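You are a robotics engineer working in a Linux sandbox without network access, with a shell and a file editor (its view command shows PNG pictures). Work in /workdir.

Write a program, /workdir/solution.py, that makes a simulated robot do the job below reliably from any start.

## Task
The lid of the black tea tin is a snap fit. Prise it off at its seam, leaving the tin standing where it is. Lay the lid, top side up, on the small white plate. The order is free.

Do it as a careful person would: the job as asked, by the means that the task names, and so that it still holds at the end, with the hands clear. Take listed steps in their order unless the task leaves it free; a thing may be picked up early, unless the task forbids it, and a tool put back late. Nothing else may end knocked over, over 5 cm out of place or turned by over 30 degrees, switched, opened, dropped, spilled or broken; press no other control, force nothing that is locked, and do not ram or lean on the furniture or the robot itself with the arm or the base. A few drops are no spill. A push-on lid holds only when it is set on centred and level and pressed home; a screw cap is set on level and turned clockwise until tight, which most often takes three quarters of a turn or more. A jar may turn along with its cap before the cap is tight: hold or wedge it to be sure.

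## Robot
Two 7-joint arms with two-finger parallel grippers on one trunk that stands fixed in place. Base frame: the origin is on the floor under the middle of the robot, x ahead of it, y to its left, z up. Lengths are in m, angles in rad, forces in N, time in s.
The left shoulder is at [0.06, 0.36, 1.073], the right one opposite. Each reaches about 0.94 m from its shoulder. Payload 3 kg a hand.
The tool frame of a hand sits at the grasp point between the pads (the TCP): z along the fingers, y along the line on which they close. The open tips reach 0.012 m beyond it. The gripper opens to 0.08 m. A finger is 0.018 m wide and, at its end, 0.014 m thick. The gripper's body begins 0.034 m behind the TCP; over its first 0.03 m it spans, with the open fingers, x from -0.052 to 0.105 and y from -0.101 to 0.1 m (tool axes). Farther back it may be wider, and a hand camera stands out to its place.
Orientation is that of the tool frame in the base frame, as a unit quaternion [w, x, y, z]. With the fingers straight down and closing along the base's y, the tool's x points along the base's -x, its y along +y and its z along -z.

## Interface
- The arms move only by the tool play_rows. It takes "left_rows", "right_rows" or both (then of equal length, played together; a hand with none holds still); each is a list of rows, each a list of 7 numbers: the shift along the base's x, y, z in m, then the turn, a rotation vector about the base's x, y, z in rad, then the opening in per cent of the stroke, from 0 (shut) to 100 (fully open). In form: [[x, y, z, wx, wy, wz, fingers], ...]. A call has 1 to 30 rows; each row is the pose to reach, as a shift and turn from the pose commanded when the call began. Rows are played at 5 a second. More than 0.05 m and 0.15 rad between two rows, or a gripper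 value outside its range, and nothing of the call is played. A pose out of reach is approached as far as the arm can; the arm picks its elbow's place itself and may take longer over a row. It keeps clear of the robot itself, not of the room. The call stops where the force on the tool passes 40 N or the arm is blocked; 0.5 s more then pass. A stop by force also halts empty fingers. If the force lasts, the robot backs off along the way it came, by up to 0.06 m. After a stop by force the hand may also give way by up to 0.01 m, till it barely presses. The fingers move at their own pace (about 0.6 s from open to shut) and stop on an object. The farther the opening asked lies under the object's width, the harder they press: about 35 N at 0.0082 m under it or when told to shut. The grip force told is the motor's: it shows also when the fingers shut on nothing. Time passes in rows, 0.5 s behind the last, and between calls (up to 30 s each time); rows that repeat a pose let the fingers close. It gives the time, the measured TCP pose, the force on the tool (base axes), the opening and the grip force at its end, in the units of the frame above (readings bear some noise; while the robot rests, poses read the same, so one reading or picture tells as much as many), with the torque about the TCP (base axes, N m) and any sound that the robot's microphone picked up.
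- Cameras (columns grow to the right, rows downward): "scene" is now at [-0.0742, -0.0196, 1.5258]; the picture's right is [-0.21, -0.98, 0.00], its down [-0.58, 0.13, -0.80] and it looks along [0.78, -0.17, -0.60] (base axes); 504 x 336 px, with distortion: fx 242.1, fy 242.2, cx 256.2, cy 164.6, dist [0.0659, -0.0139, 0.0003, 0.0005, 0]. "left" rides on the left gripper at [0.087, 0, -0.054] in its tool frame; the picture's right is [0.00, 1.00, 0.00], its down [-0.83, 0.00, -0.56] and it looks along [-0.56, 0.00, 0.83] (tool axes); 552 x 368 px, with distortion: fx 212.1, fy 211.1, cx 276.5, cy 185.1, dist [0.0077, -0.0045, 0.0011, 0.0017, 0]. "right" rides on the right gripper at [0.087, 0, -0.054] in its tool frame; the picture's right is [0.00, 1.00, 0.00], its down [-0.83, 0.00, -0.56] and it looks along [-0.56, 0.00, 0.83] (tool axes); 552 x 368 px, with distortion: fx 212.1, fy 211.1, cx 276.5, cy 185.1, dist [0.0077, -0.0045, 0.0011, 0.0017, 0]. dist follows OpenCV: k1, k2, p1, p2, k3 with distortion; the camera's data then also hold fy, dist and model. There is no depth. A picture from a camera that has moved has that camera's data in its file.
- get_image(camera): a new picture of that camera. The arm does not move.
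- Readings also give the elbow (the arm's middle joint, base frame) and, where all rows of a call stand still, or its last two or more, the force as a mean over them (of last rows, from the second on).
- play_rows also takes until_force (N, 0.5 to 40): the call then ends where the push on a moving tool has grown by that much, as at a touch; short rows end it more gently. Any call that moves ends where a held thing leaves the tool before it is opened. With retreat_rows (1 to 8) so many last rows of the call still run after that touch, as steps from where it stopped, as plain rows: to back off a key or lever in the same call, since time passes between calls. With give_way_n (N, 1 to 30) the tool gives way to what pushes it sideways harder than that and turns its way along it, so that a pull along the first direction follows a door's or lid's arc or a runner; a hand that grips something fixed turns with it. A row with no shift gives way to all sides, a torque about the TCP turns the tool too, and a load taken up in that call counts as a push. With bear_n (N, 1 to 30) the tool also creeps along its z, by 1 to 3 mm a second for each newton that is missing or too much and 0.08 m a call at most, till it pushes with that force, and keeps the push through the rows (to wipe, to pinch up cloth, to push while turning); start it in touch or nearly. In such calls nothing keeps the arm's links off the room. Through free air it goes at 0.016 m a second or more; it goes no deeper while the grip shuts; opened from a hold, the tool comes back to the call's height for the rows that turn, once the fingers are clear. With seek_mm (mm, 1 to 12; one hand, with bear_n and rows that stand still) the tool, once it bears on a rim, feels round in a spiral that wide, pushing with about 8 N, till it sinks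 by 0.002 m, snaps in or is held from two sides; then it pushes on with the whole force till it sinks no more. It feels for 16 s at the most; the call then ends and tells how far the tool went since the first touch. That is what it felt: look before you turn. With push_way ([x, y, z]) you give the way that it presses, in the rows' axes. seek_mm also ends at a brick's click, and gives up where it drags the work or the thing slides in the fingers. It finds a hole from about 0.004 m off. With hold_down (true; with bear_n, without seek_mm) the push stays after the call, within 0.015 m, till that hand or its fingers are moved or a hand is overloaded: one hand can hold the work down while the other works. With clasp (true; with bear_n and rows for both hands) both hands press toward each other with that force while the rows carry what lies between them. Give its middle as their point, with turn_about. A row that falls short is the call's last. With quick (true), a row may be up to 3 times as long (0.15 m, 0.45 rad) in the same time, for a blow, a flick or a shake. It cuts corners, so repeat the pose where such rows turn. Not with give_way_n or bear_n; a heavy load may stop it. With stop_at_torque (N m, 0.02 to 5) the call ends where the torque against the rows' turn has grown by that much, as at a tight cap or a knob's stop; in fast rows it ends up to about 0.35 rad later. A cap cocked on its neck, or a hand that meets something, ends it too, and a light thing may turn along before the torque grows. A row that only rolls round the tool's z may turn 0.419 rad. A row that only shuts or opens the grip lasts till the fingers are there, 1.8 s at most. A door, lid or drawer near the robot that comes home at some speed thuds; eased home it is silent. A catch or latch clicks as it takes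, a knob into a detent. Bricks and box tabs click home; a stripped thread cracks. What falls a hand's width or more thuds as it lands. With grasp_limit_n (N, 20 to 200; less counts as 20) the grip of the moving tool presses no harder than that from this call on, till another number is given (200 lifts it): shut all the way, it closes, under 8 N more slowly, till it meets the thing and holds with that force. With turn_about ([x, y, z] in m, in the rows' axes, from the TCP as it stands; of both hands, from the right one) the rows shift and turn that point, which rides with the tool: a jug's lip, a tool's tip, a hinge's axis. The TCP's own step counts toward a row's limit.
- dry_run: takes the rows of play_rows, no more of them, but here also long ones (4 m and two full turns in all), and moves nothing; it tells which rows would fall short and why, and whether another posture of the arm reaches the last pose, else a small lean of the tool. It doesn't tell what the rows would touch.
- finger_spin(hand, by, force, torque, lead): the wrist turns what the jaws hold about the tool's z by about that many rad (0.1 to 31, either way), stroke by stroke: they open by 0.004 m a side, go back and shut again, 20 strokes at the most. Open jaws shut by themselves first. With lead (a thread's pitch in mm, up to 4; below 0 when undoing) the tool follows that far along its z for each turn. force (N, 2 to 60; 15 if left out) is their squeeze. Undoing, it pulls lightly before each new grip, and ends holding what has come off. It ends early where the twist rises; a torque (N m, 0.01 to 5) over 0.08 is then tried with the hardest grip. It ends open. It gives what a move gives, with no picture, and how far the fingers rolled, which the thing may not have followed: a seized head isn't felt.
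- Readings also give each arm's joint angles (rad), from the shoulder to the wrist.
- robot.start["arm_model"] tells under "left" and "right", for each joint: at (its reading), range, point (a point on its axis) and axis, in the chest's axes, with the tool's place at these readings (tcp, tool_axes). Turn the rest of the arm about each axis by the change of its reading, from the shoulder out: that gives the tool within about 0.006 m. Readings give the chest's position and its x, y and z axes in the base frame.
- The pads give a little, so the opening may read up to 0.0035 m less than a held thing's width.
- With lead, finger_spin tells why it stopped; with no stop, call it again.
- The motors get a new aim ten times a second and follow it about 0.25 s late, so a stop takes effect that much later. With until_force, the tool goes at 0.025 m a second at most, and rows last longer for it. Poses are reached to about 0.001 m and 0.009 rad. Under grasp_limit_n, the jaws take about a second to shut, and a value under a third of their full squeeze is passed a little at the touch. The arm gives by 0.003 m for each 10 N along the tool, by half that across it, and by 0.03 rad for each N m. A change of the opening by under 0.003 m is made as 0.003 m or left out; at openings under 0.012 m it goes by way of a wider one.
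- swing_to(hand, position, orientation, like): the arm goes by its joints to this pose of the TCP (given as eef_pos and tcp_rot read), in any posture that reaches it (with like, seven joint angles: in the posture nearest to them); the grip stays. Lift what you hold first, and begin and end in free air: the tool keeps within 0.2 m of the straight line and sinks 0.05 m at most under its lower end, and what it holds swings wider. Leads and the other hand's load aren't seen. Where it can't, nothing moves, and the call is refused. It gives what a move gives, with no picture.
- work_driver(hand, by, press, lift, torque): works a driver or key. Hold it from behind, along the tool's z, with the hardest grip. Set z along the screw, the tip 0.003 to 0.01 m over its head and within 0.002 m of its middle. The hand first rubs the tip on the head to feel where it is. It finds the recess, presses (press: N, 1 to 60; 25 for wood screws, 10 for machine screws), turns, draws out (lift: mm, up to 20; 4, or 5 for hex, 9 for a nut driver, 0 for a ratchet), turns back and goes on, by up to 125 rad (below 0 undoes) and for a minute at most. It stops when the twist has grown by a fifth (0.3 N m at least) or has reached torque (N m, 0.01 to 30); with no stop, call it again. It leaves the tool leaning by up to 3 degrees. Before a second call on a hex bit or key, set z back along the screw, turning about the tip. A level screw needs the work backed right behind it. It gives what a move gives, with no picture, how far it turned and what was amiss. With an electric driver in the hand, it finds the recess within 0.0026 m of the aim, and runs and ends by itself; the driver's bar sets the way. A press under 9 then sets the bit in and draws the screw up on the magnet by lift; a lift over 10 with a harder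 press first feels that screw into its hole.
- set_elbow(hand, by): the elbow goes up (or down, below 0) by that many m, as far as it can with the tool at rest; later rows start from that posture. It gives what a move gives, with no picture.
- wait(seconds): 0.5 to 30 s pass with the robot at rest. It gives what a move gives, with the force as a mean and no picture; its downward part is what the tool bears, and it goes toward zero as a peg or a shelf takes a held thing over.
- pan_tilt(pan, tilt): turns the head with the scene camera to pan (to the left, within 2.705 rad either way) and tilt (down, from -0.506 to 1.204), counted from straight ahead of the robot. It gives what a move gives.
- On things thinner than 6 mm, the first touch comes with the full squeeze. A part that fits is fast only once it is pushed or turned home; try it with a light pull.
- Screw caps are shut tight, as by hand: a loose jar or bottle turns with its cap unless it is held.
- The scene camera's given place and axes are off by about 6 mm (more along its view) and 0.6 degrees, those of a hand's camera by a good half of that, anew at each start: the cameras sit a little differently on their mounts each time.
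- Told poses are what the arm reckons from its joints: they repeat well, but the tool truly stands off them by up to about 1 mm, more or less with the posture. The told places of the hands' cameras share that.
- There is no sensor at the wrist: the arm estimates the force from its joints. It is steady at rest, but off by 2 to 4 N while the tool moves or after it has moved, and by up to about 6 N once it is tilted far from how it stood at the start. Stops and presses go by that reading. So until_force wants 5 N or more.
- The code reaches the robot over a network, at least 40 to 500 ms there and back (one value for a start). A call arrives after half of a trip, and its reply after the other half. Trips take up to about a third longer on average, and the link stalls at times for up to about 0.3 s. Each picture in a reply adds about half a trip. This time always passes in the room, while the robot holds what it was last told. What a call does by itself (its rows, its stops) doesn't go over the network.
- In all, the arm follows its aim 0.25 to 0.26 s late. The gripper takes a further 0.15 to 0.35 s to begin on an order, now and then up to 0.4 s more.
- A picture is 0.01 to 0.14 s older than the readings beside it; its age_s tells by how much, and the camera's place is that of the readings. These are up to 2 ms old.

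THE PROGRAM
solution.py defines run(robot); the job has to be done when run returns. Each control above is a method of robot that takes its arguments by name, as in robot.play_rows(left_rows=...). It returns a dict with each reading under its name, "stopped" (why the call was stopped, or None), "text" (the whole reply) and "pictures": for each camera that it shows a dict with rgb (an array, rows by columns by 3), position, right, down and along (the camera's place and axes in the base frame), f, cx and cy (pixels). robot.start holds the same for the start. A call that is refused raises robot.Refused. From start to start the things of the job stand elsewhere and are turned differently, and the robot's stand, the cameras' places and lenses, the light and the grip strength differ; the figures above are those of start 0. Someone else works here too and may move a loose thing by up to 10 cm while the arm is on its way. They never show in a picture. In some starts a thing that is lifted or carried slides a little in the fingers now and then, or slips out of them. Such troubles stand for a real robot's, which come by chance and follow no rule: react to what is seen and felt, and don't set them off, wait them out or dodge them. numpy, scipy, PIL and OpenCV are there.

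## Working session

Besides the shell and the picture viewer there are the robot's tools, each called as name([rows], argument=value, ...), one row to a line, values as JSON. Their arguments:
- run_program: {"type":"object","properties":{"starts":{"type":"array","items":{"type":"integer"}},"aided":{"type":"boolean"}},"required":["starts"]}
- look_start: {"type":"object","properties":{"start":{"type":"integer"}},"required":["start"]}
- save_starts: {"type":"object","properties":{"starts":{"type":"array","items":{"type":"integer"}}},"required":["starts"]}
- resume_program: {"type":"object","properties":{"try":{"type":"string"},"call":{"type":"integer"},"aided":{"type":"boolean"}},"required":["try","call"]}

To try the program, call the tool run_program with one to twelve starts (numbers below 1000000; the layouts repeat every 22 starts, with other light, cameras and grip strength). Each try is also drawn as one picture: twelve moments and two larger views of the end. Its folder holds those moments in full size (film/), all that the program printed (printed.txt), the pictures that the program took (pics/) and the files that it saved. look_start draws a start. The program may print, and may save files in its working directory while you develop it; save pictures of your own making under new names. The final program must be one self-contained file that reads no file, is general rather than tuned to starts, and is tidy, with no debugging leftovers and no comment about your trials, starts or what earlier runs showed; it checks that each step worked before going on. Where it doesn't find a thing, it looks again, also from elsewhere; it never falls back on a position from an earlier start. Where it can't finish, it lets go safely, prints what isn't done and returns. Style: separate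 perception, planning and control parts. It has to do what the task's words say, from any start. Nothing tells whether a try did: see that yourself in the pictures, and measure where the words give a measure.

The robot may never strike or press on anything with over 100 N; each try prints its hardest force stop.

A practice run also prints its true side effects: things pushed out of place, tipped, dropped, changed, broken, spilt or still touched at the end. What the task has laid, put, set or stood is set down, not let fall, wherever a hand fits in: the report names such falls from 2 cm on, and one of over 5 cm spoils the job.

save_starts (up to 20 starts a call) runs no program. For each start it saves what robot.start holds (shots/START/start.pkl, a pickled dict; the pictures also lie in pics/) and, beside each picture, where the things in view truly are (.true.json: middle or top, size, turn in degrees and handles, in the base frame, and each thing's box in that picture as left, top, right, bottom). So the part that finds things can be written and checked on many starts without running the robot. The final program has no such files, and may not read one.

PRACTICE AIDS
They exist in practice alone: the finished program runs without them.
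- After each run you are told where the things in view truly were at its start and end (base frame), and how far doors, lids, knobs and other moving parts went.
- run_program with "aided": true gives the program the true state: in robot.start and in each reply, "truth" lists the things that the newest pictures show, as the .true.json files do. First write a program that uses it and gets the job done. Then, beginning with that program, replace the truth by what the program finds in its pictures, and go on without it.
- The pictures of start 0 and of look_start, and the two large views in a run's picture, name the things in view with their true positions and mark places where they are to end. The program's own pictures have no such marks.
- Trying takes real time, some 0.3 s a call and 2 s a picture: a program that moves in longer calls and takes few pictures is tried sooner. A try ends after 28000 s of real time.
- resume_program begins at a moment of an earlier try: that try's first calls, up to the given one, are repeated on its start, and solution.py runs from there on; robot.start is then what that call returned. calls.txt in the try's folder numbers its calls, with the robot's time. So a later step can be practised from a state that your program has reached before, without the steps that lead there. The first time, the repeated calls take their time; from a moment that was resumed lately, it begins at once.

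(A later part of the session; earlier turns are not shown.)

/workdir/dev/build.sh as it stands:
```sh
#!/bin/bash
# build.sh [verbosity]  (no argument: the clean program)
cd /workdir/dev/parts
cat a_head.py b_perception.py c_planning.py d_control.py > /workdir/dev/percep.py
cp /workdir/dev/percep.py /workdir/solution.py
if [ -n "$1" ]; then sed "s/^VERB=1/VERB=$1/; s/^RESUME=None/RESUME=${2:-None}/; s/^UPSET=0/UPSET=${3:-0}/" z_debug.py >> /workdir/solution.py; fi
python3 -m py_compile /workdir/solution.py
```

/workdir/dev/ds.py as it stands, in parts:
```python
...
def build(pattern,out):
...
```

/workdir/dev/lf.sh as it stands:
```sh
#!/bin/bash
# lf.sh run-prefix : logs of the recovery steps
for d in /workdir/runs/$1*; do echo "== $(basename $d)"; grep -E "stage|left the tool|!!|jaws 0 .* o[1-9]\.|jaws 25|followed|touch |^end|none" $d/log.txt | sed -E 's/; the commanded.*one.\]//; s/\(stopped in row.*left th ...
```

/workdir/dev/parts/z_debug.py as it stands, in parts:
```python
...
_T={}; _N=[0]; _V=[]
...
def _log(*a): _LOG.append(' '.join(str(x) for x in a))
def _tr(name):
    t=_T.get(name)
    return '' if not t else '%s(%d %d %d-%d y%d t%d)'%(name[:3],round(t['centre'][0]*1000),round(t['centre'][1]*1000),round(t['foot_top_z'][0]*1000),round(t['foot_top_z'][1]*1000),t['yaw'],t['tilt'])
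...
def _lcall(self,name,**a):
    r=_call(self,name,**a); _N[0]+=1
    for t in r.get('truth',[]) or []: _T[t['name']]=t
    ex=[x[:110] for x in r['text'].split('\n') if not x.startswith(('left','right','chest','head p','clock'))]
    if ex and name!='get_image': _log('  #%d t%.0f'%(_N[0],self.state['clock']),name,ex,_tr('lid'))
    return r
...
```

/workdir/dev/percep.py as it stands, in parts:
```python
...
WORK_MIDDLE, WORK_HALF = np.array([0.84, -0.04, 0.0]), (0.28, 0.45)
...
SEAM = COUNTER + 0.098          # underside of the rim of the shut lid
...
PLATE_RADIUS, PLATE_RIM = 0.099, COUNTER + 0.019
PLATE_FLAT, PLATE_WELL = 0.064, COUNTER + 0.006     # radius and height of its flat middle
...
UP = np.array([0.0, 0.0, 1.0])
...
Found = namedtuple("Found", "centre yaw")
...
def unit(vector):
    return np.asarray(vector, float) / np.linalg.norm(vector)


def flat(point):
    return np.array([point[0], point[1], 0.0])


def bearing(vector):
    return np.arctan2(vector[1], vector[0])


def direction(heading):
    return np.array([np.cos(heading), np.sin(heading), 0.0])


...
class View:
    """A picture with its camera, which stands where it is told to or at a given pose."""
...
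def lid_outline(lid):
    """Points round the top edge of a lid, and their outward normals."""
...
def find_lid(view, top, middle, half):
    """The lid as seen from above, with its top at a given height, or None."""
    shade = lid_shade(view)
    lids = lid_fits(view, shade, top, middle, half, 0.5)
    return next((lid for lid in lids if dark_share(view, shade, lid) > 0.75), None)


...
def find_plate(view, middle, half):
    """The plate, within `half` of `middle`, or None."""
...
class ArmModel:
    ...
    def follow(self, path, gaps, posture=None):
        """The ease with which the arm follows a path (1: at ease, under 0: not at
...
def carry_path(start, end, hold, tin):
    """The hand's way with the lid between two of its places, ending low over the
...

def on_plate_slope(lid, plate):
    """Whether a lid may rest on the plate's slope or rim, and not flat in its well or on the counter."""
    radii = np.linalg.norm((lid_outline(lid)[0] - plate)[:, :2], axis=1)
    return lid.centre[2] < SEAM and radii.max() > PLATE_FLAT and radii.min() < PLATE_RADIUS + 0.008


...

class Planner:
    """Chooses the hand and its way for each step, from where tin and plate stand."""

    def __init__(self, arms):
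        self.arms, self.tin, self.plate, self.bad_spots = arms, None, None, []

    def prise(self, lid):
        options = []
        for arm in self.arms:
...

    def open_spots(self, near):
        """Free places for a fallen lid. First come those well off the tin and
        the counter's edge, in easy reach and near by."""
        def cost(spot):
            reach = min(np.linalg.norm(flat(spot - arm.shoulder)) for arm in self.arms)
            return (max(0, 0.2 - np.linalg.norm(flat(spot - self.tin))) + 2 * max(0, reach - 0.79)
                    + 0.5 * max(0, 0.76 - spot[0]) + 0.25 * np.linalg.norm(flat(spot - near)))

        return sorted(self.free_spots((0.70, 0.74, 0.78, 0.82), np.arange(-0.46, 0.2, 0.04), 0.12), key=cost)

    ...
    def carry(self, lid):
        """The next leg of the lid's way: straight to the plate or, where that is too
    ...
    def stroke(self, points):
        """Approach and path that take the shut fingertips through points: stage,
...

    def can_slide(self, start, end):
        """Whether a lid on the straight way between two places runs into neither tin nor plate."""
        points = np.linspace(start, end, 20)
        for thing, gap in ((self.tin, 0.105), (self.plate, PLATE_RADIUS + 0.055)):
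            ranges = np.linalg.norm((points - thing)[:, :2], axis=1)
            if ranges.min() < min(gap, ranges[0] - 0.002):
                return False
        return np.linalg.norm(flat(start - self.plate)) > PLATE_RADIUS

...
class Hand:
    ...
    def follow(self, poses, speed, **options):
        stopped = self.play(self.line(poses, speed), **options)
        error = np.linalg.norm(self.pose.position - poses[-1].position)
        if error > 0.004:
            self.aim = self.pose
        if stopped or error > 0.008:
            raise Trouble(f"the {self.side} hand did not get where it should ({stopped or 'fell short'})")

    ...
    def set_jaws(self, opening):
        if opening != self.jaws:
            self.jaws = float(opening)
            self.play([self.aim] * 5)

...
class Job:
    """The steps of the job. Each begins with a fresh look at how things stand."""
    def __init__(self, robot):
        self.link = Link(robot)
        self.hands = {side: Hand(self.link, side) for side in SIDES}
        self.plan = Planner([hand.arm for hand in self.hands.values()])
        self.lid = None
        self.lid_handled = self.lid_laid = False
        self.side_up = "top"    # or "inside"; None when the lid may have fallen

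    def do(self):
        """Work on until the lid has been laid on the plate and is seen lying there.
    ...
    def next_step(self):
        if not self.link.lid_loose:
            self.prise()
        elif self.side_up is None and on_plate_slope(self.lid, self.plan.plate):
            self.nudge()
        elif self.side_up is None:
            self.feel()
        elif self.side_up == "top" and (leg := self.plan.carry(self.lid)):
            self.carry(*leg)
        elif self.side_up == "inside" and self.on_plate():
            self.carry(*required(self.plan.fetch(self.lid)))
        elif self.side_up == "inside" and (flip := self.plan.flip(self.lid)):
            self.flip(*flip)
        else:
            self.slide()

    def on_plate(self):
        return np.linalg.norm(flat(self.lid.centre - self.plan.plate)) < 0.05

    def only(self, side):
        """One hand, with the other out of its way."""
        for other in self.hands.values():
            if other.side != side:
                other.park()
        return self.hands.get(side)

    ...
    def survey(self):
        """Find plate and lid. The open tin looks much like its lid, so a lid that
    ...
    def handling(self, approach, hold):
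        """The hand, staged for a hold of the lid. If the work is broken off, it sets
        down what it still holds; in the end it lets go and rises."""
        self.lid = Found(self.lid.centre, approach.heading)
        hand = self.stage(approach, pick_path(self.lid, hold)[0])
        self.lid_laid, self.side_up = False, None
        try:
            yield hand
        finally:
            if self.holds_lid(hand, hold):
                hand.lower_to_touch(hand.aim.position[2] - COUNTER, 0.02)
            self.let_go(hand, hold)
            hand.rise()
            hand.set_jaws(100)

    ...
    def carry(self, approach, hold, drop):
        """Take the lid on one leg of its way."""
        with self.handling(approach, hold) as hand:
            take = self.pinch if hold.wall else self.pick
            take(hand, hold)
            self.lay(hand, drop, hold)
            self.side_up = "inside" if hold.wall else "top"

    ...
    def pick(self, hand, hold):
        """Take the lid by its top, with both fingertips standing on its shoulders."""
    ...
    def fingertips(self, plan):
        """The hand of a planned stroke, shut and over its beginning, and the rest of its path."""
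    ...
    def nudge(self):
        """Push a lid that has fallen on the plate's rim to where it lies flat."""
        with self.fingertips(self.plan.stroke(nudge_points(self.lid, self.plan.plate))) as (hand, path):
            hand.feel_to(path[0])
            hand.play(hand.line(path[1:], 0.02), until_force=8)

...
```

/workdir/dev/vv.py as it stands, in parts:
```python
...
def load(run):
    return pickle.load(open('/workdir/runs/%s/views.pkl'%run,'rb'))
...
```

View /workdir/pics/n1002.png

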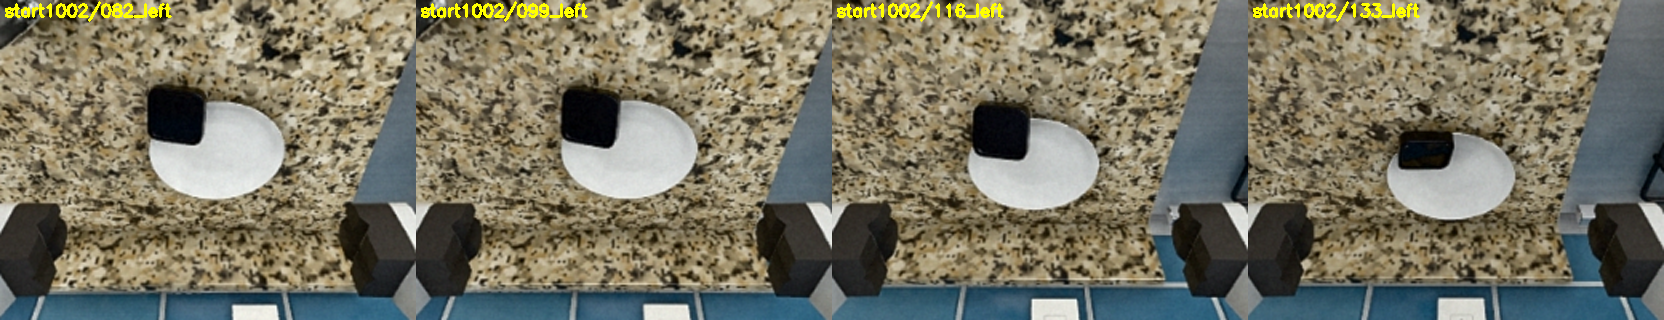

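View /workdir/runs/052_start1010/film.png

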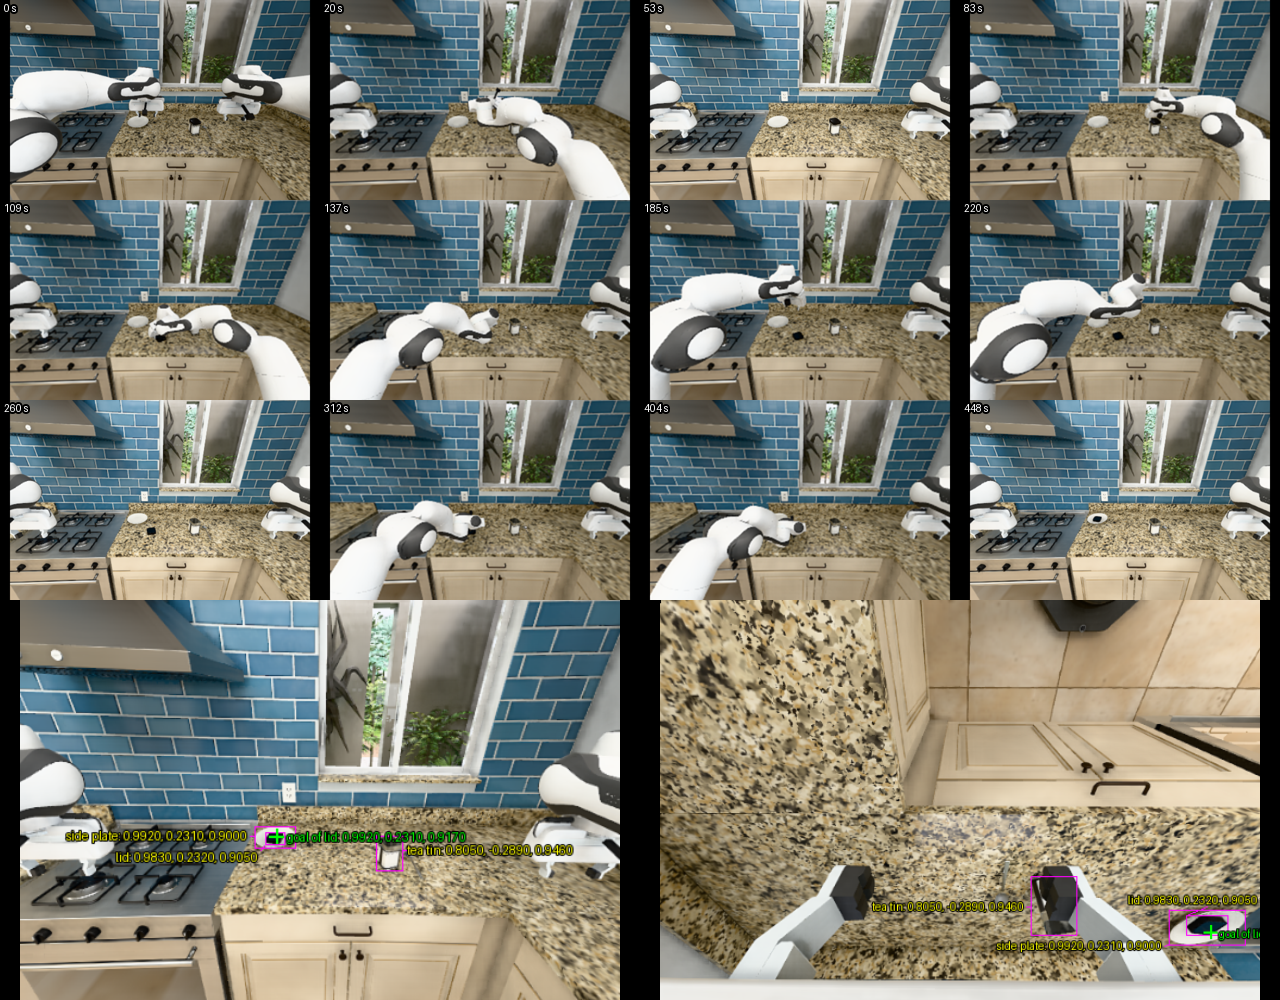

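```bash
cd /workdir; sed -i "s/if ex and name!='get_image': _log('  #%d t%.0f'%(_N\[0\],self.state\['clock'\]),name,ex,_tr('lid'))/if ex and name!='get_image': _log('  #%d t%.0f'%(_N[0],self.state['clock']),name,ex,_tr('lid'))\n    p=_T.get('side plate')\n    if p and (not _P or np.abs(np.array(p['centre'])-_P[-1]).max()>.002): _P.append(np.array(p['centre'])); _log('  #%d PLATE'%_N[0],name,_tr('side plate'),_tr('lid'))/; s/^_T={};/_T={}; _P=[];/" dev/parts/z_debug.py; sed -i 's/|^end|none/|^end|none|PLATE/' dev/lf.sh; dev/build.sh 2
```

```text
(no output)
```

run_program(starts=[1010,1002], aided=true)

```text
start 1010: the program ran to its end; ended at 345 s after 162 calls; force stops 0; side effects: none; picture: runs/053_start1010/film.png
truly, at the start (base frame, m): tea tin middle [0.805, -0.29, 0.946], turned 20.0 degrees; lid middle [0.805, -0.29, 0.997], turned 20.0 degrees; side plate middle [0.937, 0.215, 0.9], turned 50.0 degrees; table spoon middle [0.802, -0.405, 0.895], turned -90.0 degrees
truly, at the end (base frame, m): tea tin middle [0.805, -0.289, 0.946], turned 20.0 degrees; lid middle [0.932, 0.215, 0.905], turned -9.0 degrees; side plate middle [0.937, 0.215, 0.9], turned 50.0 degrees
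truly, parts that move: pot cabinet drawer slides from 0 (shut) to 390 (open) mm: 0 at the start, 0 to 0 on the way, 0 at the end; gas range oven dial turns from 0 (shut) to 260 (open) degrees: 0 at the start, 0 to 0 on the way, 0 at the end
troubles 1

start 1002: the program ran to its end; ended at 1423 s after 597 calls; force stops 0; side effects: none; picture: runs/053_start1002/film.png
truly, at the start (base frame, m): tea tin middle [0.677, -0.078, 0.946], turned 36.0 degrees; lid middle [0.677, -0.078, 0.997], turned 36.0 degrees; side plate middle [0.948, 0.119, 0.9], turned -134.0 degrees; gas range oven dial middle [0.555, 0.447, 0.803], turned to 0.0 degrees (shut 0.0, open 260.0)
truly, at the end (base frame, m): tea tin middle [0.677, -0.078, 0.946], turned 36.0 degrees; lid middle [0.824, 0.048, 0.899], turned 11.0 degrees; side plate middle [0.948, 0.119, 0.9], turned -134.0 degrees
truly, parts that move: gas range oven dial turns from 0 (shut) to 260 (open) degrees: 0 at the start, 0 to 0 on the way, 0 at the end; pot cabinet drawer slides from 0 (shut) to 390 (open) mm: 0 at the start, 0 to 0 on the way, 0 at the end
Not done: the lid is not laid on the plate; the left hand did not get where it should (stopped in row 21 (left hand): the held thing left the tool; the commanded pose is now the measured one).
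troubles 1
```

```bash
cd /workdir; dev/lf.sh 053_start1010 50 170; dev/lf.sh 053_start1002 44 170
```

```text
== 053_start1010
  #1 PLATE sid(937 215 890-910 y50 t0) lid(805 -290 988-1006 y20 t0)
#8 stage prise right heading -69 pitch -0 side_up top t17 lid(805 -290 988-1006 y20 t0)
#36 stage carry right heading 20 pitch 80 side_up top t64 lid(805 -289 989-1007 y20 t0)
  #53 touch True tipz 0.9050 F [-3.1  1.3  3.2] lid(718 -1 890-908 y29 t0)
#63 stage carry left heading 27 pitch 55 side_up top t123 lid(718 -1 890-908 y29 t0)
  #82 t159 ['stopped in row 20 (left hand): the held thing left the tool lid(877 159 894-944 y-1 t16)
  #82 !! Trouble ('the left hand did not get where it should (left the tool)
#91 stage nudge left heading -19 pitch 70 side_up None t176 lid(877 159 894-944 y-1 t16)
#105 stage nudge left heading -7 pitch 70 side_up None t215 lid(925 224 896-914 y-8 t0)
#119 stage feel left heading -9 pitch 55 side_up None t251 lid(932 221 896-914 y-8 t0)
  #124 touch True tipz 0.9144 F [-0.9  0.8 -0.1] lid(931 221 896-914 y-8 t0)
#133 stage carry left heading -8 pitch 55 side_up top t287 lid(931 221 896-914 y-8 t0)
  #151 touch True tipz 0.9115 F [ 0.7 -0.5 -0.4] lid(932 215 896-914 y-9 t0)
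end lid(932 215 896-914 y-9 t0) tea(805 -289 890-1003 y20 t0)
== 053_start1002
  #1 PLATE sid(948 119 890-910 y-134 t0) lid(677 -78 988-1006 y36 t0)
#8 stage prise left heading -54 pitch -0 side_up top t16 lid(677 -78 988-1006 y36 t0)
#37 stage carry left heading 34 pitch 46 side_up top t65 lid(677 -78 989-1007 y34 t0)
  #57 t99 ['stopped in row 21 (left hand): the held thing left the tool lid(848 60 888-937 y4 t17)
  #57 !! Trouble ('the left hand did not get where it should (left the tool)
#66 stage nudge left heading -16 pitch 46 side_up None t113 lid(848 60 888-937 y4 t17)
#80 stage nudge left heading -18 pitch 63 side_up None t150 lid(824 48 890-908 y11 t0)
#94 stage nudge left heading -18 pitch 63 side_up None t184 lid(824 48 890-908 y11 t0)
#108 stage nudge left heading -18 pitch 63 side_up None t218 lid(824 48 890-908 y11 t0)
#122 stage nudge left heading -18 pitch 63 side_up None t253 lid(824 48 890-908 y11 t0)
#136 stage nudge left heading -18 pitch 63 side_up None t287 lid(824 48 890-908 y11 t0)
#150 stage nudge left heading -18 pitch 63 side_up None t321 lid(824 48 890-908 y11 t0)
#164 stage nudge left heading -18 pitch 63 side_up None t355 lid(824 48 890-908 y11 t0)
#178 stage nudge left heading -18 pitch 63 side_up None t390 lid(824 48 890-908 y11 t0)
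#192 stage nudge left heading -18 pitch 63 side_up None t426 lid(824 48 890-908 y11 t0)
#206 stage nudge left heading -18 pitch 63 side_up None t460 lid(824 48 890-908 y11 t0)
#220 stage nudge left heading -18 pitch 63 side_up None t494 lid(824 48 890-908 y11 t0)
#234 stage nudge left heading -18 pitch 63 side_up None t528 lid(824 48 890-908 y11 t0)
#249 stage nudge left heading -18 pitch 63 side_up None t564 lid(824 48 890-908 y11 t0)
#263 stage nudge left heading -18 pitch 63 side_up None t598 lid(824 48 890-908 y11 t0)
#277 stage nudge left heading -18 pitch 63 side_up None t633 lid(824 48 890-908 y11 t0)
#291 stage nudge left heading -18 pitch 63 side_up None t667 lid(824 48 890-908 y11 t0)
#306 stage nudge left heading -18 pitch 63 side_up None t702 lid(824 48 890-908 y11 t0)
#320 stage nudge left heading -18 pitch 63 side_up None t737 lid(824 48 890-908 y11 t0)
#334 stage nudge left heading -18 pitch 63 side_up None t772 lid(824 48 890-908 y11 t0)
#348 stage nudge left heading -18 pitch 63 side_up None t806 lid(824 48 890-908 y11 t0)
#362 stage nudge left heading -18 pitch 63 side_up None t840 lid(824 48 890-908 y11 t0)
#376 stage nudge left heading -18 pitch 63 side_up None t875 lid(824 48 890-908 y11 t0)
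#390 stage nudge left heading -18 pitch 63 side_up None t910 lid(824 48 890-908 y11 t0)
#404 stage nudge left heading -18 pitch 63 side_up None t944 lid(824 48 890-908 y11 t0)
#418 stage nudge left heading -18 pitch 63 side_up None t978 lid(824 48 890-908 y11 t0)
#432 stage nudge left heading -18 pitch 63 side_up None t1013 lid(824 48 890-908 y11 t0)
#446 stage nudge left heading -18 pitch 63 side_up None t1047 lid(824 48 890-908 y11 t0)
#460 stage nudge left heading -18 pitch 63 side_up None t1082 lid(824 48 890-908 y11 t0)
#474 stage nudge left heading -18 pitch 63 side_up None t1116 lid(824 48 890-908 y11 t0)
#488 stage nudge left heading -18 pitch 63 side_up None t1150 lid(824 48 890-908 y11 t0)
#502 stage nudge left heading -18 pitch 63 side_up None t1185 lid(824 48 890-908 y11 t0)
#516 stage nudge left heading -18 pitch 63 side_up None t1220 lid(824 48 890-908 y11 t0)
#530 stage nudge left heading -18 pitch 63 side_up None t1254 lid(824 48 890-908 y11 t0)
#544 stage nudge left heading -18 pitch 63 side_up None t1288 lid(824 48 890-908 y11 t0)
#558 stage nudge left heading -18 pitch 63 side_up None t1323 lid(824 48 890-908 y11 t0)
#572 stage nudge left heading -18 pitch 63 side_up None t1357 lid(824 48 890-908 y11 t0)
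#588 stage nudge left heading -18 pitch 63 side_up None t1394 lid(824 48 890-908 y11 t0)
end lid(824 48 890-908 y11 t0) tea(677 -78 890-1003 y36 t0)
```

```bash
cd /workdir/dev; cat > t24.py <<'E'
import sys,json,glob,numpy as np,cv2
import percep as P
for run in sys.argv[1:]:
    print(run); ims=[]
    for f in sorted(glob.glob('/workdir/runs/%s/pics/*.png'%run)):
        if 'scene' in f: continue
        j=json.load(open(f[:-4]+'.json')); pic={**j,'rgb':cv2.imread(f)[...,::-1]}
        if 'f' not in pic: pic['f']=pic['fx']
        v=P.View(pic)
        if abs(v.axes[2,2]+.83)>.02 or v.position[2]<1.25 or int(f.split('/')[-1][:3])<70: continue
        pl=P.find_plate(v,np.array([.97,.18,0]),(.12,.12))
        l=P.find_lid(v,P.PLATE_WELL+P.LID_HEIGHT,np.array([.85,.1,0]),(.17,.15))
        print(' ',f.split('/')[-1][:9],pl and np.round(pl.centre[:2],3),l and np.round(l.centre[:2],3),pl and l and round(np.linalg.norm((pl.centre-l.centre)[:2]),3))
        c=cv2.imread(f)[110:330,140:420]; c=cv2.resize(c,None,fx=1.4,fy=1.4); cv2.putText(c,f[-12:-4],(4,16),0,.55,(0,255,255),2); ims.append(c)
ims=ims[1::2][:8]; ims+= [ims[0]*0]*(8-len(ims))
cv2.imwrite('/workdir/pics/vv.png',np.vstack([np.hstack(ims[:4]),np.hstack(ims[4:])]))
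E
python3 t24.py 052_start1002 052_start1010 | awk 'NR<10 || f; /1010/{f=1; print}'
```

```text
052_start1002
  080_left. [0.949 0.119] [0.878 0.059] 0.093
  082_left. [0.949 0.12 ] [0.879 0.062] 0.091
  097_left. [0.95  0.121] [0.885 0.065] 0.086
  099_left. [0.951 0.121] [0.886 0.066] 0.086
  114_left. [0.998 0.147] [0.928 0.1  ] 0.084
  116_left. [0.998 0.148] [0.929 0.102] 0.083
  131_left. [1.028 0.165] [0.958 0.124] 0.082
  133_left. [1.028 0.166] [0.959 0.124] 0.081
052_start1010
  082_left. [0.932 0.213] [0.715 0.008] 0.298
  085_left. [0.927 0.208] [ 0.705 -0.001] 0.306
  116_left. [0.931 0.213] [0.733 0.026] 0.272
  118_left. [0.928 0.209] [0.726 0.018] 0.279
  133_left. [0.931 0.213] [0.733 0.026] 0.272
  135_left. [0.927 0.209] [0.726 0.018] 0.278
  165_left. [0.985 0.229] [0.795 0.083] 0.24
  167_left. [0.983 0.226] [0.791 0.077] 0.243
  181_left. [0.985 0.229] [0.796 0.084] 0.239
  183_left. [0.983 0.226] [0.791 0.077] 0.243
  214_left. [0.985 0.229] [0.796 0.077] 0.243
  216_left. [0.983 0.226] [0.792 0.07 ] 0.247
  229_left. [0.985 0.229] [0.796 0.077] 0.243
  231_left. [0.983 0.226] [0.792 0.069] 0.247
  259_left. [0.985 0.229] [0.972 0.23 ] 0.012
  261_left. [0.985 0.229] [0.973 0.231] 0.013
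```

View /workdir/pics/vv.png

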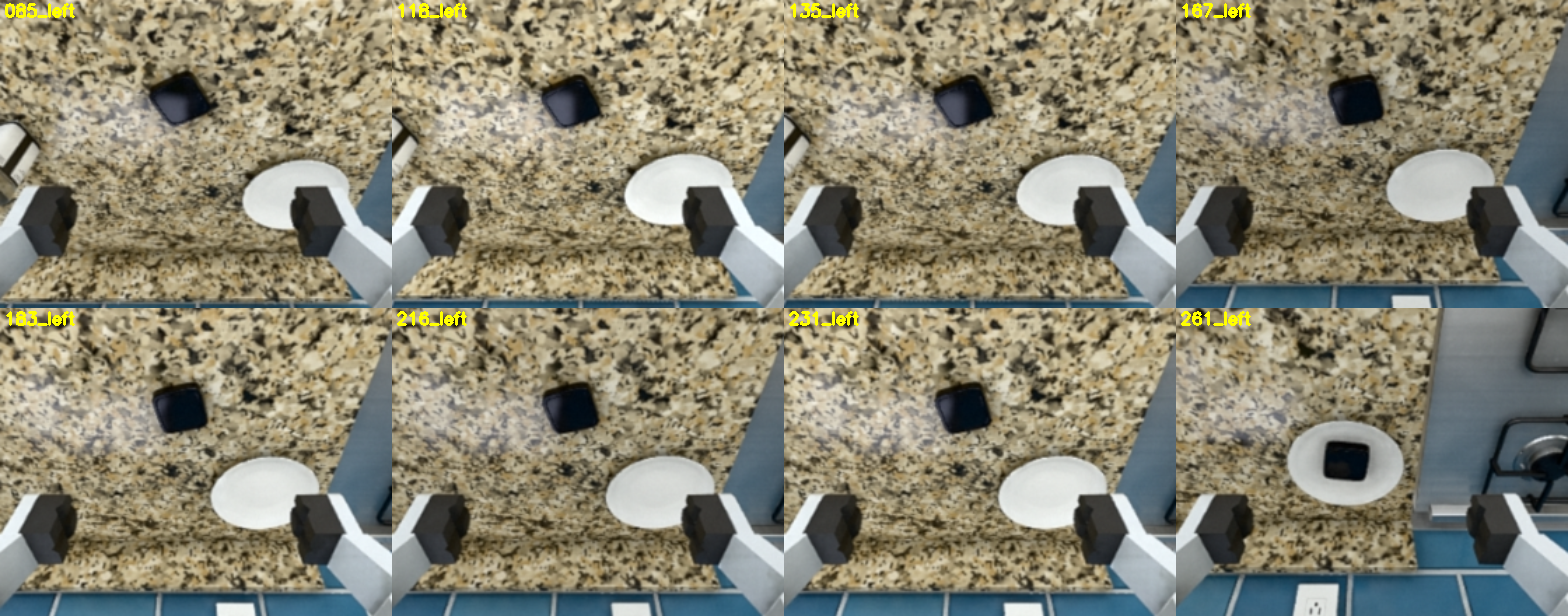

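```bash
cd /workdir/runs/052_start1010; awk '$1>=60 && $1<=150 {printf "%s:%s:%s ", $1,$2,substr($4,1,5)} END{print ""}' calls.txt; head -3 calls.txt; cat printed.txt; ls film; cat pics/142_left.json | head -c 600
```

```text
60:114.3:play_ 61:117.0:play_ 62:121.6:swing 63:121.9:get_i 64:125.4:play_ 65:125.6:get_i 66:128.3:play_ 67:128.6:get_i 68:133.3:swing 69:133.5:get_i 70:137.3:play_ 71:137.5:get_i 72:140.4:play_ 73:140.7:get_i 74:142.3:play_ 75:143.4:play_ 76:144.6:play_ 77:145.8:play_ 78:146.9:play_ 79:148.5:play_ 80:150.7:play_ 81:152.4:play_ 82:154.0:play_ 83:155.9:play_ 84:157.9:play_ 85:159.6:play_ 86:161.3:play_ 87:163.8:play_ 88:165.4:play_ 89:168.0:play_ 90:171.3:swing 91:171.6:get_i 92:175.1:play_ 93:175.3:get_i 94:177.8:play_ 95:178.1:get_i 96:184.7:swing 97:187.0:play_ 98:190.6:play_ 99:192.5:play_ 100:196.2:play_ 101:197.8:play_ 102:200.6:play_ 103:203.2:play_ 104:208.1:swing 105:208.3:get_i 106:212.0:play_ 107:212.2:get_i 108:214.7:play_ 109:215.0:get_i 110:219.8:swing 111:220.0:get_i 112:223.8:play_ 113:224.0:get_i 114:227.0:play_ 115:227.2:get_i 116:228.8:play_ 117:230.0:play_ 118:231.1:play_ 119:232.3:play_ 120:233.4:play_ 121:235.0:play_ 122:237.1:play_ 123:238.9:play_ 124:240.4:play_ 125:242.8:play_ 126:244.9:play_ 127:246.7:play_ 128:249.7:play_ 129:252.5:play_ 130:254.0:play_ 131:256.6:play_ 132:260.2:swing 133:260.5:get_i 134:263.8:play_ 135:264.0:get_i 136:266.2:play_ 137:266.4:get_i 138:272.5:swing 139:274.8:play_ 140:278.4:play_ 141:280.3:play_ 142:284.1:play_ 143:285.6:play_ 144:288.4:play_ 145:290.8:play_ 146:295.6:swing 147:295.9:get_i 148:299.2:play_ 149:299.4:get_i 150:301.5:play_ 
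1 3.6 s play_rows
2 5.6 s play_rows
3 5.8 s get_image
00_0s.png
01_20s.png
02_53s.png
03_83s.png
04_109s.png
05_137s.png
06_185s.png
07_220s.png
08_260s.png
09_312s.png
10_404s.png
11_448s.png
{"position": [0.7698, 0.0354, 1.0238], "right": [0.4359, -0.9, 0.0012], "down": [-0.8999, -0.4359, -0.0153], "along": [0.0143, 0.0057, -0.9999], "f": 212.1, "cx": 276.5, "cy": 185.1, "fy": 211.1, "dist": [0.0077, -0.0045, 0.0011, 0.0017, 0], "model": "radial", "age_s": 0.04}
```

```bash
cd /workdir; cat > solution.py <<'E'
def run(robot):
    s = robot.start
    print(s.get("text", "")[:420].replace("\n", " | "))
E
```

```text
(no output)
```

resume_program(try="052_start1010", call=124)

```text
start 1010: the program ran to its end; ended at 241 s after 0 calls; force stops 0; side effects: tea tin/cap is still touched; picture: runs/054_start1010/film.png
truly, at the start (base frame, m): tea tin middle [0.805, -0.29, 0.946], turned 20.0 degrees; lid middle [0.805, -0.29, 0.997], turned 20.0 degrees; side plate middle [0.937, 0.215, 0.9], turned 50.0 degrees; table spoon middle [0.802, -0.405, 0.895], turned -90.0 degrees
truly, at the end (base frame, m): tea tin middle [0.805, -0.289, 0.946], turned 19.0 degrees; lid middle [0.738, 0.019, 0.899], turned 26.0 degrees; side plate middle [0.937, 0.215, 0.9], turned 50.0 degrees; pot cabinet drawer middle [0.762, -0.118, 0.762], slid to 0.0 (shut 0.0, open 0.39); table spoon middle [0.802, -0.405, 0.895], turned -90.0 degrees
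truly, parts that move: pot cabinet drawer slides from 0 (shut) to 390 (open) mm: 0 at the start, 0 to 0 on the way, 0 at the end
clock: 240.4 | left_eef_pos: [0.7337, 0.0174, 0.9201] | left_tcp_rot: [-0.067, 0.929, 0.213, 0.294] | left_wrist_force: [-0.1, -0.8, 0.6] | left_torque: [0.3, -0.35, 0.0] | left_opening: 0.08 | left_grasp_force: 0.0 | left_joint angles: [0.604, 0.686, -0.084, 1.566, -0.761, 0.684, -1.59] | left_elbow: [0.2812, 0.216, 1.2649] | right_eef_pos: [0.36, -0.5198, 1.2199] | right_tcp_rot: [0.0, -0.001, 1.0, -0.001] | right_wrist_force: [-0.2, 0.
```

resume_program(try="052_start1010", call=127)

```text
start 1010: the program ran to its end; ended at 247 s after 0 calls; force stops 0; side effects: tea tin/cap is still touched; picture: runs/055_start1010/film.png
truly, at the start (base frame, m): tea tin middle [0.805, -0.29, 0.946], turned 20.0 degrees; lid middle [0.805, -0.29, 0.997], turned 20.0 degrees; side plate middle [0.937, 0.215, 0.9], turned 50.0 degrees; table spoon middle [0.802, -0.405, 0.895], turned -90.0 degrees
truly, at the end (base frame, m): tea tin middle [0.805, -0.289, 0.946], turned 19.0 degrees; lid middle [0.738, 0.019, 0.912], turned 26.0 degrees; side plate middle [0.937, 0.215, 0.9], turned 50.0 degrees; pot cabinet drawer middle [0.762, -0.118, 0.762], slid to 0.0 (shut 0.0, open 0.39); table spoon middle [0.802, -0.405, 0.895], turned -90.0 degrees
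truly, parts that move: pot cabinet drawer slides from 0 (shut) to 390 (open) mm: 0 at the start, 0 to 0 on the way, 0 at the end
clock: 246.7 | left_eef_pos: [0.7338, 0.0171, 0.9332] | left_tcp_rot: [-0.067, 0.929, 0.213, 0.294] | left_wrist_force: [-0.7, -0.1, -1.2] | left_torque: [0.24, -0.16, -0.27] | left_opening: 0.0765 | left_grasp_force: 41.8 | left_joint angles: [0.6, 0.667, -0.077, 1.566, -0.752, 0.702, -1.606] | left_elbow: [0.2782, 0.218, 1.2709] | right_eef_pos: [0.3601, -0.5198, 1.2199] | right_tcp_rot: [0.0, -0.001, 1.0, -0.001] | right_wrist_force: [
```

resume_program(try="052_start1010", call=128)

```text
start 1010: the program ran to its end; ended at 252 s after 0 calls; force stops 0; side effects: tea tin/cap is still touched; picture: runs/056_start1010/film.png
truly, at the start (base frame, m): tea tin middle [0.805, -0.29, 0.946], turned 20.0 degrees; lid middle [0.805, -0.29, 0.997], turned 20.0 degrees; side plate middle [0.937, 0.215, 0.9], turned 50.0 degrees; table spoon middle [0.802, -0.405, 0.895], turned -90.0 degrees
truly, at the end (base frame, m): tea tin middle [0.805, -0.289, 0.946], turned 19.0 degrees; lid middle [0.933, 0.215, 0.934], turned -10.0 degrees; side plate middle [0.937, 0.215, 0.9], turned 50.0 degrees; pot cabinet drawer middle [0.762, -0.118, 0.762], slid to 0.0 (shut 0.0, open 0.39)
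truly, parts that move: pot cabinet drawer slides from 0 (shut) to 390 (open) mm: 0 at the start, 0 to 0 on the way, 0 at the end
clock: 252.3 | left_eef_pos: [0.9286, 0.2159, 0.9548] | left_tcp_rot: [0.024, 0.95, -0.077, 0.3] | left_wrist_force: [-0.4, -0.1, -3.5] | left_mean force: [-0.2, 0.14, -3.57] | left_torque: [0.02, -0.4, -0.15] | left_opening: 0.0765 | left_grasp_force: 41.4 | left_joint angles: [-0.056, 1.037, 0.367, 1.028, -0.494, 0.529, -2.909] | left_elbow: [0.372, 0.3479, 1.1679] | right_eef_pos: [0.3603, -0.5196, 1.22] | right_tcp_rot: [0.0, -0.001,
```

resume_program(try="052_start1010", call=132)

```text
start 1010: the program ran to its end; ended at 262 s after 0 calls; force stops 0; side effects: none; picture: runs/057_start1010/film.png
truly, at the start (base frame, m): tea tin middle [0.805, -0.29, 0.946], turned 20.0 degrees; lid middle [0.805, -0.29, 0.997], turned 20.0 degrees; side plate middle [0.937, 0.215, 0.9], turned 50.0 degrees; table spoon middle [0.802, -0.405, 0.895], turned -90.0 degrees
truly, at the end (base frame, m): tea tin middle [0.805, -0.289, 0.946], turned 19.0 degrees; lid middle [0.843, 0.131, 0.911], turned 8.0 degrees; side plate middle [0.937, 0.215, 0.9], turned 50.0 degrees
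truly, parts that move: pot cabinet drawer slides from 0 (shut) to 390 (open) mm: 0 at the start, 0 to 0 on the way, 0 at the end
clock: 261.5 | left_eef_pos: [0.36, 0.5202, 1.2201] | left_tcp_rot: [0.001, 0.0, 1.0, -0.002] | left_wrist_force: [-0.6, 0.0, -0.9] | left_torque: [-0.06, -0.03, 0.13] | left_opening: 0.08 | left_grasp_force: 0.0 | left_joint angles: [0.065, -0.756, -0.379, 2.313, -0.253, 1.55, -0.213] | left_elbow: [-0.0988, 0.401, 1.3549] | right_eef_pos: [0.3601, -0.5198, 1.2199] | right_tcp_rot: [0.0, -0.001, 1.0, -0.001] | right_wrist_force: [-1.1, 0
```

```bash
cd /workdir; python3 - <<'E'
def sub(path, old, new):
    s=open(path).read(); assert s.count(old)==1,(path,old,s.count(old)); open(path,'w').write(s.replace(old,new))
C='dev/parts/c_planning.py'; D='dev/parts/d_control.py'
s=open(C).read()
a=s.index('def on_plate_slope'); b=s.index('class Planner')
s=s[:a]+'''def on_plate_slope(lid, plate, slack):
    """Whether a lid may rest on the plate's slope or rim, and not flat in its well or on the counter."""
    radii = np.linalg.norm((lid_outline(lid)[0] - plate)[:, :2], axis=1)
    return lid.centre[2] < SEAM and radii.max() > PLATE_FLAT + slack and radii.min() < PLATE_RADIUS + 0.008 - slack


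def nudge_points(start, end, plate):
    """The way of shut fingertips, just clear of the plate, that push a lid from one place to another."""
    way = unit(flat(end - start))
    points = np.linspace(flat(start) - 0.08 * way, flat(end) - 0.057 * way, 10)
    radii = np.linalg.norm(points - flat(plate), axis=1)
    return points + np.outer(np.interp(radii, (0.057, 0.078), (PLATE_WELL + 0.008, PLATE_RIM + 0.004)), UP)


'''+s[b:]
open(C,'w').write(s)
sub(C,'''    def open_spots(self, near):''','''    def reach(self, spot):
        return min(np.linalg.norm(flat(spot - arm.shoulder)) for arm in self.arms)

    def open_spots(self, near):''')
sub(C,'''            reach = min(np.linalg.norm(flat(spot - arm.shoulder)) for arm in self.arms)
            return (max(0, 0.2 - np.linalg.norm(flat(spot - self.tin))) + 2 * max(0, reach - 0.79)
''','''            return (max(0, 0.2 - np.linalg.norm(flat(spot - self.tin))) + 2 * max(0, self.reach(spot) - 0.79)
''')
sub(C,'''    def can_slide(self, start, end):''','''    def nudge(self, lid):
        """Approach and path for pushing a lid off the plate's slope. Or None. Unless it lies
        well inside the rim it goes outward, since its hollow underside would hook the plate along."""
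        outward = flat(lid.centre - self.plate)
        ends = [self.plate + 0.16 * direction(bearing(outward) + off) for off in (0, 0.25, -0.25, 0.5, -0.5, 0.8, -0.8)]
        ends = [end for end in ends if np.linalg.norm(flat(end - self.tin)) > 0.11 and self.reach(end) < 0.92
                and end[0] > WORK_MIDDLE[0] - WORK_HALF[0] + 0.03]
        if np.linalg.norm(outward) < PLATE_FLAT:
            ends.insert(0, self.plate)
        return next(filter(None, (self.stroke(nudge_points(lid.centre, end, self.plate)) for end in ends)), None)

    def can_slide(self, start, end):''')
sub(D,'''        self.side_up = "top"    # or "inside"; None when the lid may have fallen
''','''        self.side_up = "top"    # or "inside"; None when the lid may have fallen
        self.nudges = 0         # since it fell; each makes it likelier that it lies flat
''')
sub(D,'on_plate_slope(self.lid, self.plan.plate):','on_plate_slope(self.lid, self.plan.plate, 0.006 * self.nudges):')
sub(D,'''            self.carry(*leg)
''','''            self.carry(*leg)
        elif self.side_up == "top" and self.on_plate():
            self.lid_laid = True
''')
sub(D,'self.lid_laid, self.side_up = False, None\n','self.lid_laid, self.side_up, self.nudges = False, None, 0\n')
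sub(D,'''        with self.fingertips(self.plan.stroke(nudge_points(self.lid, self.plan.plate))) as (hand, path):
''','''        self.nudges += 1
        with self.fingertips(self.plan.nudge(self.lid)) as (hand, path):
''')
E
cat > dev/parts/z_drops.py <<'E'

CASES=__CASES__
def _drops(robot):
    job=Job(robot); tr=job.do(); _log('CASE first',tr)
    seed=int(abs(job.plan.plate[0])*50+abs(job.plan.tin[1])*50)
    for k,(r,az,dyaw) in enumerate(CASES):
        if tr: break
        p0=np.array(_T['side plate']['centre']); t0=np.array(_T['tea tin']['centre'])
        job.lid_laid=False; leg=job.plan.carry(job.lid)
        if not leg: _log('CASE no leg'); break
        ap,hold,drop=leg
        try:
            with job.handling(ap,hold) as hand:
                job.pick(hand,hold)
                spot=flat(job.plan.plate)+r*direction(bearing(job.plan.tin-job.plan.plate)+az)
                path=carry_path(job.lid,Found(spot,job.lid.yaw+dyaw),hold,job.plan.tin)[:-1]
                if hand.arm.follow(path,job.plan.gaps,hand.posture)[0]<0: path=carry_path(job.lid,Found(spot,job.lid.yaw),hold,job.plan.tin)[:-1]
                hand.follow(path,0.1); hand.set_jaws(100)
        except Trouble: pass
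        job.survey(); L=_T['lid']; rt=np.linalg.norm((np.array(L['centre'])-p0)[:2])
        _log('CASE',k,r,az,'fell: r true %.3f seen %.3f'%(rt,np.linalg.norm(flat(job.lid.centre-job.plan.plate))),_tr('lid'))
        c0=job.link.state['clock']; tr=job.do()
        _log('CASE',k,'->',tr,'%ds'%(job.link.state['clock']-c0),'plate moved %.0f tin %.0f'%(1000*np.linalg.norm(_T['side plate']['centre']-p0),1000*np.linalg.norm(_T['tea tin']['centre']-t0)),_tr('lid'))
    job.only(None)
_run=_drops
E
cat > dev/drops.sh <<'E'
#!/bin/bash
/workdir/dev/build.sh 2; sed "s/__CASES__/$1/" /workdir/dev/parts/z_drops.py >> /workdir/solution.py; python3 -m py_compile /workdir/solution.py
E
chmod +x dev/drops.sh; dev/drops.sh "[(0.1,0,0),(0.085,0.3,0.3),(0.07,-0.3,0),(0.12,0.6,-0.3),(0.093,-0.6,0.5),(0.05,0,0)]"; awk 'length>120' dev/percep.py
```

```text
(no output)
```

run_program(starts=[34,36,46,39], aided=true)

```text
start 34: the program ran to its end; ended at 2092 s after 812 calls; force stops 0; side effects: none; picture: runs/058_start34/film.png
truly, at the start (base frame, m): tea tin middle [0.677, -0.078, 0.946], turned 36.0 degrees; lid middle [0.677, -0.078, 0.997], turned 36.0 degrees; side plate middle [0.948, 0.119, 0.9], turned -134.0 degrees
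truly, at the end (base frame, m): tea tin middle [0.677, -0.077, 0.946], turned 35.0 degrees; lid middle [0.909, 0.119, 0.905], turned -16.0 degrees; side plate middle [0.908, 0.121, 0.9], turned -112.0 degrees
truly, parts that move: pot cabinet drawer slides from 0 (shut) to 390 (open) mm: 0 at the start, 0 to 0 on the way, 0 at the end; gas range oven dial turns from 0 (shut) to 260 (open) degrees: 0 at the start, 0 to 0 on the way, 0 at the end
troubles 1

start 36: the program ran to its end; ended at 1429 s after 699 calls; force stops 0; side effects: none; picture: runs/058_start36/film.png
truly, at the start (base frame, m): tea tin middle [0.785, -0.074, 0.946], turned -132.0 degrees; lid middle [0.785, -0.074, 0.997], turned -132.0 degrees; side plate middle [0.697, 0.211, 0.9], turned 125.0 degrees; table spoon middle [0.802, -0.321, 0.895], turned -90.0 degrees; gas range oven dial middle [0.555, 0.397, 0.803], turned to 0.0 degrees (shut 0.0, open 260.0); pot cabinet drawer middle [0.762, -0.168, 0.762], slid to 0.0 (shut 0.0, open 0.39)
truly, at the end (base frame, m): tea tin middle [0.785, -0.074, 0.946], turned -132.0 degrees; lid middle [0.695, 0.204, 0.905], turned -13.0 degrees; side plate middle [0.697, 0.206, 0.9], turned 126.0 degrees
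truly, parts that move: gas range oven dial turns from 0 (shut) to 260 (open) degrees: 0 at the start, 0 to 0 on the way, 0 at the end; pot cabinet drawer slides from 0 (shut) to 390 (open) mm: 0 at the start, 0 to 0 on the way, 0 at the end; gas range front right knob turns from 0 (shut) to 160 (open) degrees: 0 at the start, 0 to 0 on the way, 0 at the end
troubles 1

start 46: the program ran to its end; ended at 321 s after 138 calls; force stops 0; side effects: none; picture: runs/058_start46/film.png
truly, at the start (base frame, m): tea tin middle [0.711, -0.149, 0.946], turned -57.0 degrees; lid middle [0.711, -0.149, 0.997], turned -57.0 degrees; side plate middle [0.719, 0.056, 0.9], turned -20.0 degrees; table spoon middle [0.736, -0.402, 0.895], turned -90.0 degrees
truly, at the end (base frame, m): tea tin middle [0.712, -0.15, 0.946], turned -58.0 degrees; lid middle [0.855, 0.011, 0.899], turned -114.0 degrees; side plate middle [0.719, 0.056, 0.9], turned -20.0 degrees
truly, parts that move: pot cabinet drawer slides from 0 (shut) to 390 (open) mm: 0 at the start, 0 to 0 on the way, 0 at the end; gas range oven dial turns from 0 (shut) to 260 (open) degrees: 0 at the start, 0 to 0 on the way, 0 at the end
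troubles 7

start 39: the program ran to its end; ended at 1302 s after 571 calls; force stops 0; side effects: none; picture: runs/058_start39/film.png
truly, at the start (base frame, m): tea tin middle [0.624, -0.212, 0.946], turned 108.0 degrees; lid middle [0.624, -0.212, 0.997], turned 108.0 degrees; side plate middle [0.832, -0.054, 0.9], turned -32.0 degrees
truly, at the end (base frame, m): tea tin middle [0.624, -0.212, 0.946], turned 108.0 degrees; lid middle [0.655, -0.098, 0.899], turned 112.0 degrees; side plate middle [0.794, -0.074, 0.9], turned -32.0 degrees
truly, parts that move: pot cabinet drawer slides from 0 (shut) to 390 (open) mm: 0 at the start, 0 to 0 on the way, 0 at the end
troubles 9
```

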